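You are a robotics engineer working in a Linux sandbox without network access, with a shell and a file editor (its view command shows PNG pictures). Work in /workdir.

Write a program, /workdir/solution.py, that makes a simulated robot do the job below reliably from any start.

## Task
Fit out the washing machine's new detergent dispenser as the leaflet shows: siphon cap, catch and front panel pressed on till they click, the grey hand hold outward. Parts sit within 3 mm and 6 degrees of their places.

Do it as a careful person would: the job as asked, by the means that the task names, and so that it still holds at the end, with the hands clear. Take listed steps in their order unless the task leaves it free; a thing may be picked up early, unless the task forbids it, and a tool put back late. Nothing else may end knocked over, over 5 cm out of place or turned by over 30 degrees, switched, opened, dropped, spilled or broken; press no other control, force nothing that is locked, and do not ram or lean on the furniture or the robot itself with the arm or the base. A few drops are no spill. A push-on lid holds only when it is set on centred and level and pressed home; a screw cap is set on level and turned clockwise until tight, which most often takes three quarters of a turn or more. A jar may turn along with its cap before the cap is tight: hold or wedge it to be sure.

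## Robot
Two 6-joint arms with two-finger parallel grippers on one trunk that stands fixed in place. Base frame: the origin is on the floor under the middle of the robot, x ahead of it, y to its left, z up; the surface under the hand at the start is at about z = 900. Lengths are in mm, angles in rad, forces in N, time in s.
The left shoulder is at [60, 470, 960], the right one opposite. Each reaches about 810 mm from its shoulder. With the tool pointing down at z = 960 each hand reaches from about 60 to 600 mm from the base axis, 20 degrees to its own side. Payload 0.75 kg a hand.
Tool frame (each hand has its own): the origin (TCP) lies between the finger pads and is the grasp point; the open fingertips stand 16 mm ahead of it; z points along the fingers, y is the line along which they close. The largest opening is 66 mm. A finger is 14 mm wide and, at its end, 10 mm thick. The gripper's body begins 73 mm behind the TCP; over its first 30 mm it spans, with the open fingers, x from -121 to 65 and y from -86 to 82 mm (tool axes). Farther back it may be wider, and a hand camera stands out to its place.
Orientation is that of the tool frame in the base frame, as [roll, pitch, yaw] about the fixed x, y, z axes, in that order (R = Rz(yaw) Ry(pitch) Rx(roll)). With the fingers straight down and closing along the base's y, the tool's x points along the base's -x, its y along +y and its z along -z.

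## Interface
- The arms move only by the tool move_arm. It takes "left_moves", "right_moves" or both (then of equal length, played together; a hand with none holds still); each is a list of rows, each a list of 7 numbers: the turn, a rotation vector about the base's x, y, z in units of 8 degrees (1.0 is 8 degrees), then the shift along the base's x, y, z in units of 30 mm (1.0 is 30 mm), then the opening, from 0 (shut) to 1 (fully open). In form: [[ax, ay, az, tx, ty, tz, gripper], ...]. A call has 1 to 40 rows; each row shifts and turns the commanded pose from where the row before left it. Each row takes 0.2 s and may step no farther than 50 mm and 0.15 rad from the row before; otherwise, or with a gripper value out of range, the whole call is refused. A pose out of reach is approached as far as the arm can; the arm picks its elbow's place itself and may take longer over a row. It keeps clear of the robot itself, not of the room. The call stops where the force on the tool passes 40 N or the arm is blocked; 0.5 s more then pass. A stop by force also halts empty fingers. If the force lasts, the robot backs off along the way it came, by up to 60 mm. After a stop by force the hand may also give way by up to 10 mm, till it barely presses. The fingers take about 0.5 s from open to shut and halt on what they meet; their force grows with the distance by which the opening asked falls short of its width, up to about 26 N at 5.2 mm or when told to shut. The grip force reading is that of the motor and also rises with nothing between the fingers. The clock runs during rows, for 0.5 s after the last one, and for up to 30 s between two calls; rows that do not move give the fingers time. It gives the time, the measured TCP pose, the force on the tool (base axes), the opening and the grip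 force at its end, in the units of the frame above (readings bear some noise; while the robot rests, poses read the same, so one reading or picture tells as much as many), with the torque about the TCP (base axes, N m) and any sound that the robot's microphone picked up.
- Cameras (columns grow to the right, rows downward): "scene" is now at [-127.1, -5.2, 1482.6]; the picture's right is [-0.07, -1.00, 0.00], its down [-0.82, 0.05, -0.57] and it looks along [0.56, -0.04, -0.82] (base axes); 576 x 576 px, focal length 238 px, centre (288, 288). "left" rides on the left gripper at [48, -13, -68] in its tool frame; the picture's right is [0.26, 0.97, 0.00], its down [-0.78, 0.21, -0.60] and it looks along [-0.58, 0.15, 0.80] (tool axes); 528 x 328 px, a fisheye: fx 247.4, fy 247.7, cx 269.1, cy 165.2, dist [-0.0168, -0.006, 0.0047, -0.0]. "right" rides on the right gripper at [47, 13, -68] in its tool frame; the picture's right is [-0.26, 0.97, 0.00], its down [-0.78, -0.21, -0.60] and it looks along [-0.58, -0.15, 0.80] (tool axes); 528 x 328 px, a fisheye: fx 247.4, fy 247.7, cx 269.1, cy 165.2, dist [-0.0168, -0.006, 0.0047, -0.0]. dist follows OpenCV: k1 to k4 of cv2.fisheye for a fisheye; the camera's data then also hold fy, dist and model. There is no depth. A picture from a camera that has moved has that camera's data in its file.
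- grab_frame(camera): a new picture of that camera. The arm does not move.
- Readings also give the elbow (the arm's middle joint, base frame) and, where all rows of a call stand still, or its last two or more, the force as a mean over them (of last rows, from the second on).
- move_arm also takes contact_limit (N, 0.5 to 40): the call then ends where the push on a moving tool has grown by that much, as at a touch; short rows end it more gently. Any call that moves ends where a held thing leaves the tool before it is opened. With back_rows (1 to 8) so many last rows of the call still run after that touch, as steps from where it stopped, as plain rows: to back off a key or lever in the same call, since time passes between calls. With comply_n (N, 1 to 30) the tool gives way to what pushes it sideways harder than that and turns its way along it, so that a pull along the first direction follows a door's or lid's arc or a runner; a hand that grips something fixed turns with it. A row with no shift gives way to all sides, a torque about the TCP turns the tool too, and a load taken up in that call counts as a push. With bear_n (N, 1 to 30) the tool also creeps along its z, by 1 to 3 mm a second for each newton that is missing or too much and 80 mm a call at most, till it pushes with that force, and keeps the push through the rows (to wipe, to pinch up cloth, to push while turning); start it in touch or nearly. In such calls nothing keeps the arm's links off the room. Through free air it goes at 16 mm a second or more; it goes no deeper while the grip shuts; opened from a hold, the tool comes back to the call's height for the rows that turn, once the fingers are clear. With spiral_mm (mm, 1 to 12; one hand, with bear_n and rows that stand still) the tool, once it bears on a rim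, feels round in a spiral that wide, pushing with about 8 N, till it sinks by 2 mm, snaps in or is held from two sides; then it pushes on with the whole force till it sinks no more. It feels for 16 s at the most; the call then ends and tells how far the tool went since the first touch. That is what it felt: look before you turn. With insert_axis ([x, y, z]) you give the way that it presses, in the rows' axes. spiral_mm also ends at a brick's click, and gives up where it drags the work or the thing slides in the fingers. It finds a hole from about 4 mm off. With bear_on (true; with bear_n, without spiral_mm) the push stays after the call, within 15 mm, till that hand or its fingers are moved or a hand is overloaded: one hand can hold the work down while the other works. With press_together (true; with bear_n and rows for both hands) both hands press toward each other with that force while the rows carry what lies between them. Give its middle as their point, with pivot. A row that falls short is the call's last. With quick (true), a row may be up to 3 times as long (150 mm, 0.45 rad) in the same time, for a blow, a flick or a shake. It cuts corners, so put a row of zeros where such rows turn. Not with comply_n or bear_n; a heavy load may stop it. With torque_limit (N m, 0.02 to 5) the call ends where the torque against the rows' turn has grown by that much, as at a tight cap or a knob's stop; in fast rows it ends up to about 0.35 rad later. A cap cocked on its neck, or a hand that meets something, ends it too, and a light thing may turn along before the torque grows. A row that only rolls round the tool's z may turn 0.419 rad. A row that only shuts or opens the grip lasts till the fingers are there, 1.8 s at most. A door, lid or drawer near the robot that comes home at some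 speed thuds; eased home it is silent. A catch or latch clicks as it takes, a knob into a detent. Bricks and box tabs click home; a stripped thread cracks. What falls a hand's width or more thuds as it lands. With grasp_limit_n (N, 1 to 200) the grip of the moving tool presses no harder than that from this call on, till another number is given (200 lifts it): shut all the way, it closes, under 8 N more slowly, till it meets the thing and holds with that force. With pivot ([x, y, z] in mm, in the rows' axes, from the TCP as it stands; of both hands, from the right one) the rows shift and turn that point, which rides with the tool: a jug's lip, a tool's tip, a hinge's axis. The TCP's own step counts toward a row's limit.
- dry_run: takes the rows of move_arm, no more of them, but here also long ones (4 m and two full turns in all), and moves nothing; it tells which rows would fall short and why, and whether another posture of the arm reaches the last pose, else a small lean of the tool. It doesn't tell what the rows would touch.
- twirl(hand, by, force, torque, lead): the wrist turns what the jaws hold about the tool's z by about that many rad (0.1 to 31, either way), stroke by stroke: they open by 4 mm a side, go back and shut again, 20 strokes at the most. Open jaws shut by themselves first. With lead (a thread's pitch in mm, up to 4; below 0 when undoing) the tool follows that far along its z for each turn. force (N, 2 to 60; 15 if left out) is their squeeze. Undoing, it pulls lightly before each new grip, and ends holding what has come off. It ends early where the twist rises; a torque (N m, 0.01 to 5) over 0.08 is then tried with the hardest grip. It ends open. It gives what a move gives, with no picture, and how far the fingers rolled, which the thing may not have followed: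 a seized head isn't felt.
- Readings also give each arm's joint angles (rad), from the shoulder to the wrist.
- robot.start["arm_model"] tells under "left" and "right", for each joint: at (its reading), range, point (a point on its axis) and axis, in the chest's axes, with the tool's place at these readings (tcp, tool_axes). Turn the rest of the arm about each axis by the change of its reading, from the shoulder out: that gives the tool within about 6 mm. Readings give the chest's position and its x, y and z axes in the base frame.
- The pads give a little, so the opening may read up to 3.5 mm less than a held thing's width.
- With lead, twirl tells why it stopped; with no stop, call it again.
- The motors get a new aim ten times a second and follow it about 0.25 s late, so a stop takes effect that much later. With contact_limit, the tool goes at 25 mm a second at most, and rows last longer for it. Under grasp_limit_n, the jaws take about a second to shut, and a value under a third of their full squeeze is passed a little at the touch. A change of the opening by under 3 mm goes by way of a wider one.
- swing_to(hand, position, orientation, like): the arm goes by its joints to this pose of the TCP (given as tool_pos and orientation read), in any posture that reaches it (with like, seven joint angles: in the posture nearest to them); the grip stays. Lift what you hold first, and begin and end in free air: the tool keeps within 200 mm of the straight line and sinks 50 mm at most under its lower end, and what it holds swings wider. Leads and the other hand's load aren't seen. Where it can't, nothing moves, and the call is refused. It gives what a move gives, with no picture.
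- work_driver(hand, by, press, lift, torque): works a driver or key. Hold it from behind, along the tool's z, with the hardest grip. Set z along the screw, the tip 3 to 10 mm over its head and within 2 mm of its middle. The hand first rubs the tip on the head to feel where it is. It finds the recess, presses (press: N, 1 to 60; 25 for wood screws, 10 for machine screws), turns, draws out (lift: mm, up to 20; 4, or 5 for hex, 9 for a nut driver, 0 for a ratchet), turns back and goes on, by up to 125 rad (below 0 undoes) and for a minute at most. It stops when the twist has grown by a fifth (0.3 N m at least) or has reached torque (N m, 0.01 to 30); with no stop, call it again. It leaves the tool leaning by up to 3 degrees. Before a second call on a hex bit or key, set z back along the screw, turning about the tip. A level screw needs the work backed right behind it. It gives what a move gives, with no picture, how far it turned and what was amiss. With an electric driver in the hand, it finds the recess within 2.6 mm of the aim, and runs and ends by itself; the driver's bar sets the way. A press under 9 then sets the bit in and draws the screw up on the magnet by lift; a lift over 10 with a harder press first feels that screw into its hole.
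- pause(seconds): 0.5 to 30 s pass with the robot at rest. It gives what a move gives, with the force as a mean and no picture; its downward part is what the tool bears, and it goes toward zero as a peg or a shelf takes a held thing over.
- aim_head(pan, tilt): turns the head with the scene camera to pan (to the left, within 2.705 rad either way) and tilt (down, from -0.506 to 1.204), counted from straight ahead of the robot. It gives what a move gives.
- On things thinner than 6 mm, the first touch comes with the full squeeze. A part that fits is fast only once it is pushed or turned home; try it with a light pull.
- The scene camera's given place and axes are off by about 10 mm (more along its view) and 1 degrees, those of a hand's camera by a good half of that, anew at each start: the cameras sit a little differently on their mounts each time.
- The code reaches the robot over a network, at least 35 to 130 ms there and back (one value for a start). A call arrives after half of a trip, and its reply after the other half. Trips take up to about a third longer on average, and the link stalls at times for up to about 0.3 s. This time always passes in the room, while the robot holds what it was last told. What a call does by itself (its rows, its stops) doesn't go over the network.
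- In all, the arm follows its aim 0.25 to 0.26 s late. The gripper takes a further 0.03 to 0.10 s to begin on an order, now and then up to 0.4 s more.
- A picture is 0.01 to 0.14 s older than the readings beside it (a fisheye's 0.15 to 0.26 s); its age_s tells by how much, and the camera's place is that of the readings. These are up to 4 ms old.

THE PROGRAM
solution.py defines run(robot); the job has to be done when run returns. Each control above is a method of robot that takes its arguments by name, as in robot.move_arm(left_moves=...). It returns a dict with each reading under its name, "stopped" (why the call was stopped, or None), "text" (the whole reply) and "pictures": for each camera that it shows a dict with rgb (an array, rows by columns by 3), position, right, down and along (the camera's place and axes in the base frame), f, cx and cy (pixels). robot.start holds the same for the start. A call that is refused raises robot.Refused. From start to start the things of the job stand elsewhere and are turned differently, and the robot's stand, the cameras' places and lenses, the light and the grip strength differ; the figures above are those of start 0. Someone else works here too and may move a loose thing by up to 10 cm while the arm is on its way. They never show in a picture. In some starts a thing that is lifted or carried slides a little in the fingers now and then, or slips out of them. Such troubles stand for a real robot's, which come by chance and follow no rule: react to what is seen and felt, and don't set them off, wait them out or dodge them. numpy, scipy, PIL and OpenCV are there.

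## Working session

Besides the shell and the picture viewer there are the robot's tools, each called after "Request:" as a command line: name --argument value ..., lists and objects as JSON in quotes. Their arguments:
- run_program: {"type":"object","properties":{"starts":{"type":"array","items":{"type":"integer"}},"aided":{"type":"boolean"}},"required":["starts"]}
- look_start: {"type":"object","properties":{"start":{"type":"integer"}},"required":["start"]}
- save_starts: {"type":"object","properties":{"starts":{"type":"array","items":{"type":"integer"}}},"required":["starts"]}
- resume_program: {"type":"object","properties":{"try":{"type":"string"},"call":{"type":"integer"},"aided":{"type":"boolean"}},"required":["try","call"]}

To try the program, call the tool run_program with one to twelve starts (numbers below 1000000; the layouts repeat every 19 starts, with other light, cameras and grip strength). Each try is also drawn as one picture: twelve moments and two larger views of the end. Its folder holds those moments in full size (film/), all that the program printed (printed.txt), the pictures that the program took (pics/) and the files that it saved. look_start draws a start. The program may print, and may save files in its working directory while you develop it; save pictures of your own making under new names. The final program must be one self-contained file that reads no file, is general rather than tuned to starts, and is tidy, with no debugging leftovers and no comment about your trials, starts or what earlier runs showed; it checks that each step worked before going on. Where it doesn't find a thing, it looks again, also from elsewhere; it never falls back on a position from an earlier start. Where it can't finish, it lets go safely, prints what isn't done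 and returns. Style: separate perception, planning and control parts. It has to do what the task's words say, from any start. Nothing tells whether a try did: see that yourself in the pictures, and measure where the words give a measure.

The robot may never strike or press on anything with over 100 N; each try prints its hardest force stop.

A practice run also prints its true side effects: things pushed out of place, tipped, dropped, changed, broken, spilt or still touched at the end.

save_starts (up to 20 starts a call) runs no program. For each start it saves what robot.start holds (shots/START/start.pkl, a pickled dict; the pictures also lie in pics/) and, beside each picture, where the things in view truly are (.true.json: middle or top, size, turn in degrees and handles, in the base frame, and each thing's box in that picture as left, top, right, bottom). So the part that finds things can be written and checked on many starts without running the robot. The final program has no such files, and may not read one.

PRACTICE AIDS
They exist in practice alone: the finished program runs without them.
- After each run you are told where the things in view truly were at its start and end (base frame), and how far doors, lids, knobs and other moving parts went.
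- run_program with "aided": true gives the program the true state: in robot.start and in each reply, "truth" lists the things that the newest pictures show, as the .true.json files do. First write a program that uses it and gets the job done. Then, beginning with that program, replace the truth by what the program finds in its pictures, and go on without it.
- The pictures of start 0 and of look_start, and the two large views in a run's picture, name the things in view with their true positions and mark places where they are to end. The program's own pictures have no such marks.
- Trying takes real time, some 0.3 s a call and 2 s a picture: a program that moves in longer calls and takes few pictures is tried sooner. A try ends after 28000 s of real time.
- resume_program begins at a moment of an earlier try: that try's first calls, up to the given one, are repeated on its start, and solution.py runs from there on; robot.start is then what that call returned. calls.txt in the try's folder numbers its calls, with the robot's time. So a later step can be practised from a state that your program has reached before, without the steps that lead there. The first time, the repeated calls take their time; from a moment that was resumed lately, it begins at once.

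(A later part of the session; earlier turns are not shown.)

View /workdir/view/a.png

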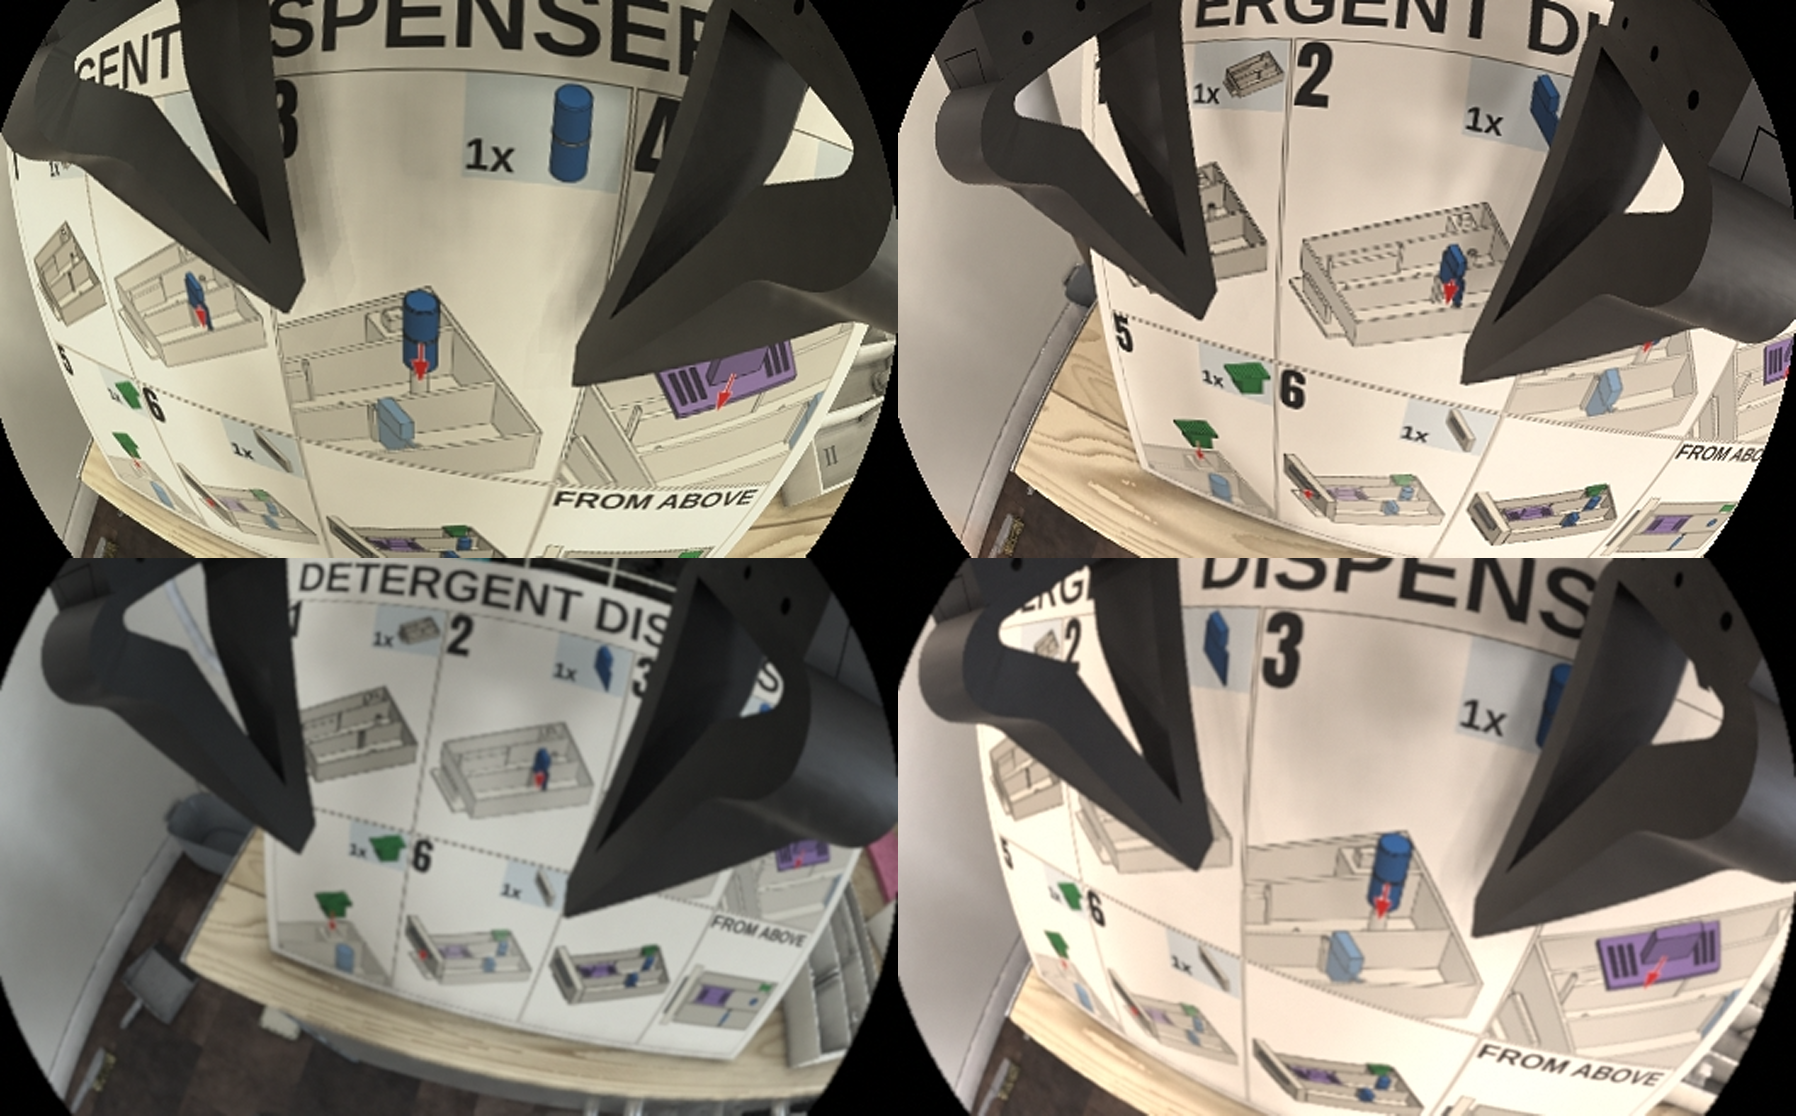

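```bash
cd /workdir; cat > dev/xlib.py <<'E'
import numpy as np, cv2, pickle, json, time, os, sys
from scipy.spatial.transform import Rotation as Rot
DOWN=np.diag([-1.,1.,-1.])
def rv(v): return Rot.from_rotvec(v).as_matrix()
def pose(r,h): return np.array(r[h+'_tool_pos'],float), Rot.from_euler('xyz',r[h+'_orientation']).as_matrix()
def ori(yaw=0,pitch=0,roll=0):
    return rv([0,0,np.radians(yaw)])@rv([0,-np.radians(pitch),0])@rv([np.radians(roll),0,0])@DOWN
class X:
    def __init__(s,robot):
        s.robot=robot; s.r=robot.start; s.cmd={h:pose(s.r,h) for h in('left','right')}; s.g={'left':1.,'right':1.}; s.log=[]
    def go(s,h,p,R=None,g=None,step=30,**k):
        p0,R0=s.cmd[h]; p=np.array(p,float); R=R0 if R is None else R
        if g is not None: s.g[h]=g
        w=Rot.from_matrix(R@R0.T).as_rotvec(); d=p-p0
        n=int(max(1,np.ceil(np.linalg.norm(d)/step),np.ceil(np.linalg.norm(w)/0.13)))
        row=[*(w/n/np.radians(8)),*(d/n/30),s.g[h]]
        s.r=s.robot.move_arm(**{h+'_moves':[[float(a) for a in row]]*n},**k); s.cmd[h]=(p,R)
        pm,Rm=pose(s.r,h)
        print(h,'cmd',p.round(1),'err',(pm-p).round(1),np.degrees(Rot.from_matrix(Rm@R.T).as_rotvec()).round(1),'F',s.r[h+'_contact_force'],'stop',s.r['stopped'],'t',s.r['time_s'],list(s.r.get('pictures',{})))
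        return s.r
    def snap(s,cam,tag=''):
        r=s.robot.grab_frame(camera=cam); r['tag']=tag; r['last']={k:v for k,v in s.r.items() if k!='pictures'}; s.log.append(r); return r
    def save(s): pickle.dump(s.log,open('log.pkl','wb'))
E
cat dev/xlib.py > solution.py; cat >> solution.py <<'E'
def run(robot):
    print(os.getcwd(), os.listdir('.'), os.path.exists('/workdir/dev'), os.cpu_count())
    x=X(robot)
    print([k for k in robot.start])
    r=x.go('left',[330,470,1130],ori(0,20))
    print(r['text'])
    r=x.snap('left'); print(r['text'], list(r))
    for y in (640,540,440):
        x.go('left',[380,y,1110],ori(0,20)); x.snap('left')
    for y in (380,470,560,660):
        x.go('left',[305,y,1010],ori(0,20)); x.snap('left')
    x.go('left',[280,470,1120],ori(0,0))
    x.go('left',[330,200,1120],ori(0,0)); x.snap('left')
    for p,o in [([440,190,1040],(0,-20)),([440,100,1040],(0,-20)),([430,140,1010],(0,0)),([440,250,1010],(-81,0)),([460,160,1020],(-81,-10)),([470,90,1010],(-81,0))]:
        x.go('left',p,ori(*o)); x.snap('left')
    x.save()
E
```

```text
(no output)
```

Request:
run_program --starts '[0]' --aided true

```text
start 0: the program ran to its end; ended at 26 s after 31 calls; force stops 0; side effects: none; picture: runs/003_start0/film.png
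truly, at the start (base frame, mm): white detergent dispenser middle [466.0, 134.0, 925.0], turned -81.0 degrees; blue liquid flap middle [387.0, -419.0, 936.0], turned -62.0 degrees; purple softener cover middle [465.0, -284.0, 914.0], turned -147.0 degrees; blue siphon cap middle [472.0, -160.0, 926.0], turned -77.0 degrees; green release catch middle [366.0, -334.0, 911.0], turned -116.0 degrees; dispenser front panel middle [343.0, -120.0, 934.0], turned -158.0 degrees; leaflet middle [405.0, 531.0, 1033.0], turned -89.0 degrees; spare mop pad middle [615.0, 547.0, 905.0]; flap stand middle [387.0, -420.0, 911.0], turned -62.0 degrees; oven mode dial middle [249.0, -360.0, 798.0], turned to 0.0 degrees (shut 0.0, open 270.0); floor spray bottle trigger middle [632.0, 197.0, 1114.0], turned to -0.0 degrees (shut 0.0, open 20.0); floor spray bottle head middle [639.0, 167.0, 1036.0], turned -78.0 degrees; floor spray bottle middle [640.0, 160.0, 1003.0], turned -78.0 degrees; sponge middle [630.0, -370.0, 916.0]
truly, at the end (base frame, mm): white detergent dispenser middle [394.0, 159.0, 925.0], turned -85.0 degrees; blue liquid flap middle [387.0, -419.0, 936.0], turned -62.0 degrees; purple softener cover middle [465.0, -284.0, 914.0], turned -147.0 degrees; blue siphon cap middle [472.0, -160.0, 926.0], turned -77.0 degrees; green release catch middle [366.0, -334.0, 911.0], turned -116.0 degrees; dispenser front panel middle [343.0, -120.0, 934.0], turned -158.0 degrees; floor spray bottle middle [640.0, 160.0, 1003.0], turned -78.0 degrees; floor spray bottle head middle [639.0, 167.0, 1036.0], turned -78.0 degrees; top drawer middle [506.0, 35.0, 772.0], slid to 0.0 (shut 0.0, open 475.0); flap stand middle [387.0, -420.0, 911.0], turned -62.0 degrees; oven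 mode dial middle [249.0, -360.0, 798.0], turned to 0.0 degrees (shut 0.0, open 270.0); microfibre cloth middle [700.0, -130.0, 906.0]; leaflet middle [417.0, 547.0, 1033.0], turned -86.0 degrees; second drawer middle [506.0, 35.0, 630.0], slid to 0.0 (shut 0.0, open 475.0); sponge middle [630.0, -370.0, 916.0]; spare mop pad middle [615.0, 547.0, 905.0]
truly, parts that move: oven mode dial turns from 0 (shut) to 270 (open) degrees: 0 at the start, 0 to 0 on the way, 0 at the end; floor spray bottle trigger turns from 0 (shut) to 20 (open) degrees: -0 at the start, -0 to -0 on the way, -0 at the end; top drawer slides from 0 (shut) to 475 (open) mm: 0 at the start, 0 to 0 on the way, 0 at the end; second drawer slides from 0 (shut) to 475 (open) mm: 0 at the start, 0 to 0 on the way, 0 at the end
 1.2 []
time_s: 1.2
left_tool_pos: [333.0, 470.1, 1129.0]
left_orientation: [-3.14, 0.341, -3.142]
left_contact_force: [11.4, 1.0, 9.3]
left_torque: [-0.02, 0.31, -0.02]
left_opening: 66.0
left_gripper_force: 0.0
left_joint angles: [-0.002, -0.483, 0.0, 1.838, 0.002, 1.447, -0.003]
left_elbow: [-28.8, 471.6, 1254.0]
right_tool_pos: [287.9, -205.6, 1121.9]
right_orientation: [-3.136, -0.009, -3.14]
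right_contact_force: [-0.9, 0.1, 0.6]
right_torque: [-0.14, 0.04, -0.01]
right_opening: 66.0
right_gripper_force: 0.1
right_joint angles: [0.859, -0.007, 0.0, 1.372, 0.003, 1.787, 0.855]
right_elbow: [99.0, -426.1, 1258.0]
left joints allow a turn about the tool's z of: [2.967, -2.967]
chest position: [-0.1, -0.0, 960.1]
chest axes: [[1.0, 0.0, 0.0], [0.0, 1.0, 0.0], [0.0, 0.0, 1.0]]
head pan, tilt: [-0.066, 0.969]
taken ['stopped', 'text', 'taken', 'truth', 'pictures', 'tag', 'last']
left cmd [ 380.  640. 1110.] err [-5.1 -4.3  1.8] [-0.4 -0.2 -0. ] F [-11.1, -8.2, -10.1] stop None t 3.1 []
left cmd [ 380.  540. 1110.] err [-0.9  2.8 -3.1] [-0.7  0.5  0.1] F [13.6, 5.3, 9.1] stop None t 4.5 []
left cmd [ 380.  440. 1110.] err [-0.9  0.1 -0.9] [-0.   0.4  0.1] F [10.7, 0.2, 6.6] stop None t 6.0 []
left cmd [ 305.  380. 1010.] err [-0.3 -1.9  2.7] [0.5 0.2 0.3] F [11.5, -5.1, 6.7] stop None t 7.7 []
left cmd [ 305.  470. 1010.] err [ 1.8 -4.2  0.5] [ 0.2  0.2 -0.3] F [12.5, -0.5, 6.8] stop None t 8.9 []
left cmd [ 305.  560. 1010.] err [-4.2 -4.6  1.2] [-0.  -0.6 -0.3] F [-9.0, -5.5, -7.6] stop None t 10.2 []
left cmd [ 305.  660. 1010.] err [-2.9 -5.3  0.7] [-0.3 -0.5 -0.1] F [-7.5, -9.6, -7.2] stop None t 11.7 []
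left cmd [ 280.  470. 1120.] err [ 0.2 -0.8  2.7] [ 0.  -0.8  0.1] F [-9.9, 2.2, -11.8] stop None t 14.0 []
left cmd [ 330.  200. 1120.] err [0.2 3.3 1.4] [ 0.3 -0.5 -0. ] F [-11.5, 12.2, -13.4] stop None t 16.6 []
left cmd [ 440.  190. 1040.] err [-3.4 -2.6  2.2] [ 0.6 -0.5 -0.1] F [-26.5, 17.0, -12.2] stop None t 18.3 []
left cmd [ 440.  100. 1040.] err [-1.4 66.2 -2.4] [ 0.7 -0.2  0.1] F [11.1, -6.3, 7.6] stop None t 19.4 []
left cmd [ 430.  140. 1010.] err [  0.5  65.9 -12.2] [1.3 1.5 0.2] F [19.7, -12.2, 4.4] stop None t 20.7 []
left cmd [ 440.  250. 1010.] err [ 1.1 63.4 -8.9] [-0.5  1.8  0.1] F [17.8, -8.2, 2.0] stop None t 23.6 []
left cmd [ 460.  160. 1020.] err [-2.6 69.8 -1.2] [-0.9  0.6  0.1] F [-19.4, 13.7, -9.5] stop None t 25.0 []
left cmd [ 470.   90. 1010.] err [-3.  68.6 -0.7] [-0.2  1.   0.1] F [-21.2, 17.3, -8.5] stop None t 26.3 []
```

```bash
cd /workdir; ls -R runs/003_start0; head -20 runs/003_start0/printed.txt; cat runs/003_start0/calls.txt | head -40
```

```text
runs/003_start0:
calls.txt
film
film.png
log.pkl
pics
printed.txt
solution.py

runs/003_start0/film:
00_0s.png
01_0s.png
02_6s.png
03_6s.png
04_12s.png
05_12s.png
06_18s.png
07_18s.png
08_24s.png
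09_24s.png
10_26s.png
11_26s.png

runs/003_start0/pics:
000_left.json
000_left.png
000_right.json
000_right.png
000_scene.json
000_scene.png
002_left.json
002_left.png
004_left.json
004_left.png
006_left.json
006_left.png
009_left.json
009_left.png
011_left.json
011_left.png
013_left.json
013_left.png
015_left.json
015_left.png
018_left.json
018_left.png
021_left.json
021_left.png
024_left.json
024_left.png
026_left.json
026_left.png
028_left.json
028_left.png
031_left.json
031_left.png
033_left.json
033_left.png
035_left.json
035_left.png
/workdir/runs/003_start0 ['.link', 'solution.py', 'printed.txt', 'pics'] True 2
['stopped', 'text', 'time_s', 'left_tool_pos', 'left_orientation', 'left_contact_force', 'left_torque', 'left_opening', 'left_gripper_force', 'left_joint angles', 'left_elbow', 'right_tool_pos', 'right_orientation', 'right_contact_force', 'right_torque', 'right_opening', 'right_gripper_force', 'right_joint angles', 'right_elbow', 'chest position', 'chest axes', 'head pan, tilt', 'truth', 'pictures', 'arm_model']
left cmd [ 330.  470. 1130.] err [ 3.   0.1 -1. ] [-0.1  0.5 -0.1] F [11.4, 1.0, 9.3] stop None t 1.2 []
time_s: 1.2
left_tool_pos: [333.0, 470.1, 1129.0]
left_orientation: [-3.14, 0.341, -3.142]
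left_contact_force: [11.4, 1.0, 9.3]
left_torque: [-0.02, 0.31, -0.02]
left_opening: 66.0
left_gripper_force: 0.0
left_joint angles: [-0.002, -0.483, 0.0, 1.838, 0.002, 1.447, -0.003]
left_elbow: [-28.8, 471.6, 1254.0]
right_tool_pos: [287.9, -205.6, 1121.9]
right_orientation: [-3.136, -0.009, -3.14]
right_contact_force: [-0.9, 0.1, 0.6]
right_torque: [-0.14, 0.04, -0.01]
right_opening: 66.0
right_gripper_force: 0.1
right_joint angles: [0.859, -0.007, 0.0, 1.372, 0.003, 1.787, 0.855]
right_elbow: [99.0, -426.1, 1258.0]
1 1.2 s move_arm
2 1.3 s grab_frame
3 3.1 s move_arm
4 3.1 s grab_frame
5 4.5 s move_arm
6 4.6 s grab_frame
7 6.0 s move_arm
8 6.1 s grab_frame
9 7.7 s move_arm
10 7.7 s grab_frame
11 8.9 s move_arm
12 9.0 s grab_frame
13 10.2 s move_arm
14 10.3 s grab_frame
15 11.7 s move_arm
16 11.7 s grab_frame
17 14.0 s move_arm
18 16.6 s move_arm
19 16.7 s grab_frame
20 18.3 s move_arm
21 18.3 s grab_frame
22 19.4 s move_arm
23 19.5 s grab_frame
24 20.7 s move_arm
25 20.8 s grab_frame
26 23.6 s move_arm
27 23.6 s grab_frame
28 25.0 s move_arm
29 25.1 s grab_frame
30 26.3 s move_arm
31 26.4 s grab_frame
```

View /workdir/runs/003_start0/film.png

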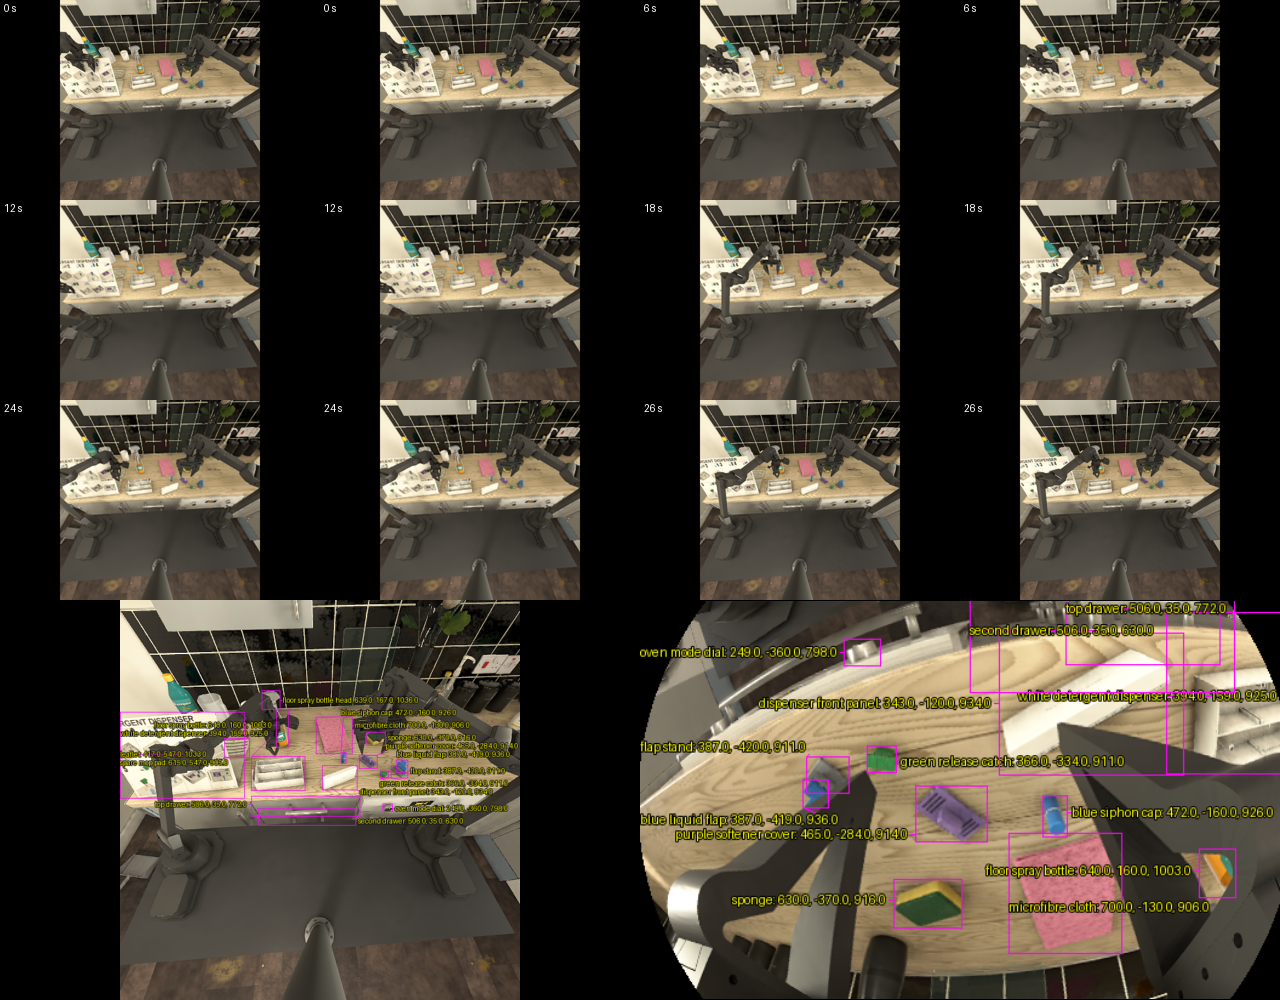

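```bash
cd /workdir; cat > dev/sheet.py <<'E'
import pickle,numpy as np,cv2,sys
def sheet(imgs,out,cols=2,scale=1.7,flip=True,labels=None):
    t=[]
    for i,im in enumerate(imgs):
        im=im[:,:,::-1]
        if flip: im=im[::-1,::-1]
        im=cv2.resize(np.ascontiguousarray(im),None,fx=scale,fy=scale,interpolation=cv2.INTER_CUBIC)
        if labels: cv2.putText(im,str(labels[i]),(5,20),0,0.6,(0,255,255),2)
        t.append(im)
    H=max(a.shape[0] for a in t);W=max(a.shape[1] for a in t)
    t=[np.pad(a,((0,H-a.shape[0]),(0,W-a.shape[1]),(0,0))) for a in t]
    while len(t)%cols: t.append(np.zeros_like(t[0]))
    cv2.imwrite(out,np.vstack([np.hstack(t[i:i+cols]) for i in range(0,len(t),cols)]))
if __name__=='__main__':
    L=pickle.load(open(sys.argv[1]+'/log.pkl','rb'))
    idx=[int(a) for a in sys.argv[3].split(',')]
    sheet([list(L[i]['pictures'].values())[0]['rgb'] for i in idx],sys.argv[2],labels=idx,cols=int(sys.argv[4]) if len(sys.argv)>4 else 2,scale=float(sys.argv[5]) if len(sys.argv)>5 else 1.7)
E
python3 - <<'E'
import pickle
L=pickle.load(open('/workdir/runs/003_start0/log.pkl','rb'))
for i,r in enumerate(L):
    print(i,r['last']['time_s'],r['last']['left_tool_pos'],[(t['name'][:12],t['centre'],t.get('yaw')) for t in r['truth'] if t['name'] in('white detergent dispenser','leaflet')], r['taken'])
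print(L[10]['last']['text'])
print(L[10]['truth'])
E
python3 dev/sheet.py runs/003_start0 view/a.png 0,1,2,3;python3 dev/sheet.py runs/003_start0 view/b.png 4,5,6,7;python3 dev/sheet.py runs/003_start0 view/c.png 8,9,10,11,12,13,14 3 1.2
```

```text
0 1.2 [333.0, 470.1, 1129.0] [('white deterg', [466.0, 134.0, 925.0], -81.0), ('leaflet', [405.0, 531.0, 1033.0], -89.0)] 
1 3.1 [374.9, 635.7, 1111.8] [('white deterg', [466.0, 134.0, 925.0], -81.0), ('leaflet', [405.0, 531.0, 1033.0], -89.0)] 
2 4.5 [379.1, 542.8, 1106.9] [('white deterg', [466.0, 134.0, 925.0], -81.0), ('leaflet', [405.0, 531.0, 1033.0], -89.0)] 
3 6.0 [379.1, 440.1, 1109.1] [('white deterg', [466.0, 134.0, 925.0], -81.0), ('leaflet', [405.0, 531.0, 1033.0], -89.0)] 
4 7.7 [304.7, 378.1, 1012.7] [('white deterg', [466.0, 134.0, 925.0], -81.0), ('leaflet', [405.0, 531.0, 1033.0], -89.0)] 
5 8.9 [306.8, 465.8, 1010.5] [('white deterg', [466.0, 134.0, 925.0], -81.0), ('leaflet', [405.0, 531.0, 1033.0], -89.0)] 
6 10.2 [300.8, 555.4, 1011.2] [('white deterg', [466.0, 134.0, 925.0], -81.0), ('leaflet', [405.0, 531.0, 1033.0], -89.0)] 
7 11.7 [302.1, 654.7, 1010.7] [('white deterg', [466.0, 134.0, 925.0], -81.0), ('leaflet', [405.0, 531.0, 1033.0], -89.0)] 
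8 16.6 [330.2, 203.3, 1121.4] [('white deterg', [466.0, 134.0, 925.0], -81.0), ('leaflet', [405.0, 531.0, 1033.0], -89.0)] 
9 18.3 [436.6, 187.4, 1042.2] [('white deterg', [466.0, 134.0, 925.0], -81.0), ('leaflet', [405.0, 531.0, 1033.0], -89.0)] 
10 19.4 [438.6, 166.2, 1037.6] [('white deterg', [466.0, 134.0, 925.0], -81.0), ('leaflet', [405.0, 531.0, 1033.0], -89.0)] 
11 20.7 [430.5, 205.9, 997.8] [('white deterg', [394.0, 159.0, 925.0], -85.0), ('leaflet', [405.0, 531.0, 1033.0], -89.0)] 
12 23.6 [441.1, 313.4, 1001.1] [('white deterg', [394.0, 159.0, 925.0], -85.0), ('leaflet', [417.0, 547.0, 1033.0], -86.0)] 
13 25.0 [457.4, 229.8, 1018.8] [('white deterg', [394.0, 159.0, 925.0], -85.0), ('leaflet', [417.0, 547.0, 1033.0], -86.0)] 
14 26.3 [467.0, 158.6, 1009.3] [('white deterg', [394.0, 159.0, 925.0], -85.0), ('leaflet', [417.0, 547.0, 1033.0], -86.0)] 
time_s: 19.4
left_tool_pos: [438.6, 166.2, 1037.6]
left_orientation: [3.129, -0.346, -3.136]
left_contact_force: [11.1, -6.3, 7.6]
left_torque: [0.14, 0.36, -0.12]
left_opening: 66.0
left_gripper_force: 0.1
left_joint angles: [0.6, 0.813, 0.0, 0.41, 0.229, 2.201, 0.712]
left_elbow: [272.5, 325.6, 1123.2]
left hand out of reach, approached as far as the arm can: row 1 (row 1: joint 5 at its end (1 is at the shoulder); short by 7.0 mm and 0.0 rad)
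right_tool_pos: [288.4, -205.7, 1122.1]
right_orientation: [-3.138, -0.009, -3.14]
right_contact_force: [-1.2, 0.5, 0.6]
right_torque: [-0.01, -0.02, -0.02]
right_opening: 66.0
right_gripper_force: 0.1
right_joint angles: [0.857, -0.007, 0.0, 1.372, 0.003, 1.785, 0.855]
right_elbow: [99.0, -426.1, 1258.0]
left joints allow a turn about the tool's z of: [3.665, -2.269]
chest position: [-0.1, -0.0, 960.1]
chest axes: [[1.0, 0.0, 0.0], [0.0, 1.0, 0.0], [0.0, 0.0, 1.0]]
head pan, tilt: [-0.066, 0.969]
[{'name': 'white detergent dispenser', 'centre': [466.0, 134.0, 925.0], 'size': [236.0, 140.0, 51.0], 'yaw': -81.0, 'tilt': 0, 'foot_top_z': [900.0, 951.0]}, {'name': 'blue liquid flap', 'centre': [387.0, -419.0, 936.0], 'size': [10.0, 52.0, 60.0], 'yaw': -62.0, 'tilt': 1, 'foot_top_z': [906.0, 966.0]}, {'name': 'purple softener cover', 'centre': [465.0, -284.0, 914.0], 'size': [80.0, 46.0, 28.0], 'yaw': -147.0, 'tilt': 0, 'foot_top_z': [900.0, 928.0]}, {'name': 'blue siphon cap', 'centre': [472.0, -160.0, 926.0], 'size': [19.0, 19.0, 52.0], 'yaw': -77.0, 'tilt': 0, 'foot_top_z': [900.0, 952.0]}, {'name': 'green release catch', 'centre': [366.0, -334.0, 911.0], 'size': [34.0, 17.0, 22.0], 'yaw': -116.0, 'tilt': 0, 'foot_top_z': [900.0, 922.0]}, {'name': 'dispenser front panel', 'centre': [343.0, -120.0, 934.0], 'size': [26.0, 160.0, 68.0], 'yaw': -158.0, 'tilt': 0, 'foot_top_z': [900.0, 968.0]}, {'name': 'floor spray bottle', 'centre': [640.0, 160.0, 1003.0], 'size': [75.0, 75.0, 207.0], 'yaw': -78.0, 'tilt': 0, 'foot_top_z': [900.0, 1107.0]}, {'name': 'floor spray bottle trigger', 'centre': [632.0, 197.0, 1114.0], 'handles': [[631.0, 203.0, 1105.0]], 'moves': 'turns', 'axis': [-0.98, -0.21, 0.0], 'pivot': [633.0, 191.0, 1135.0], 'now': -0.0, 'shut_open': [0.0, 20.0]}, {'name':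 'floor spray bottle head', 'centre': [639.0, 167.0, 1036.0], 'size': [92.0, 33.0, 248.0], 'yaw': -78.0, 'tilt': 0, 'foot_top_z': [912.0, 1160.0]}, {'name': 'top drawer', 'centre': [506.0, 35.0, 772.0], 'handles': [[252.0, 35.0, 789.0]], 'moves': 'slides', 'axis': [-1.0, 0.0, 0.0], 'now': 0.0, 'shut_open': [0.0, 475.0]}, {'name': 'flap stand', 'centre': [387.0, -420.0, 911.0], 'size': [44.0, 70.0, 22.0], 'yaw': -62.0, 'tilt': 0, 'foot_top_z': [900.0, 922.0]}, {'name': 'oven mode dial', 'centre': [249.0, -360.0, 798.0], 'handles': [[246.0, -360.0, 798.0]], 'moves': 'turns', 'axis': [1.0, 0.0, 0.0], 'pivot': [260.0, -360.0, 798.0], 'now': 0.0, 'shut_open': [0.0, 270.0]}, {'name': 'leaflet', 'centre': [405.0, 531.0, 1033.0], 'size': [420.0, 193.0, 265.0], 'yaw': -89.0, 'tilt': 0, 'foot_top_z': [900.0, 1165.0]}, {'name': 'microfibre cloth', 'centre': [700.0, -130.0, 906.0], 'corners': [[859.0, -190.0, 903.0], [841.0, -41.0, 903.0], [540.0, -69.0, 903.0], [559.0, -219.0, 903.0]], 'top_z': 912.0}, {'name': 'sponge', 'centre': [630.0, -370.0, 916.0], 'corners': [[673.0, -402.0, 903.0], [643.0, -318.0, 903.0], [586.0, -338.0, 917.0], [617.0, -422.0, 929.0]], 'top_z': 932.0}, {'name': 'second drawer', 'centre': [506.0, 35.0, 630.0], 'handles': [[252.0, 35.0, 647.0]], 'moves': 'slides', 'axis': [-1.0, 0.0, 0.0], 'now': 0.0, 'shut_open': [0.0, 475.0]}]
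```

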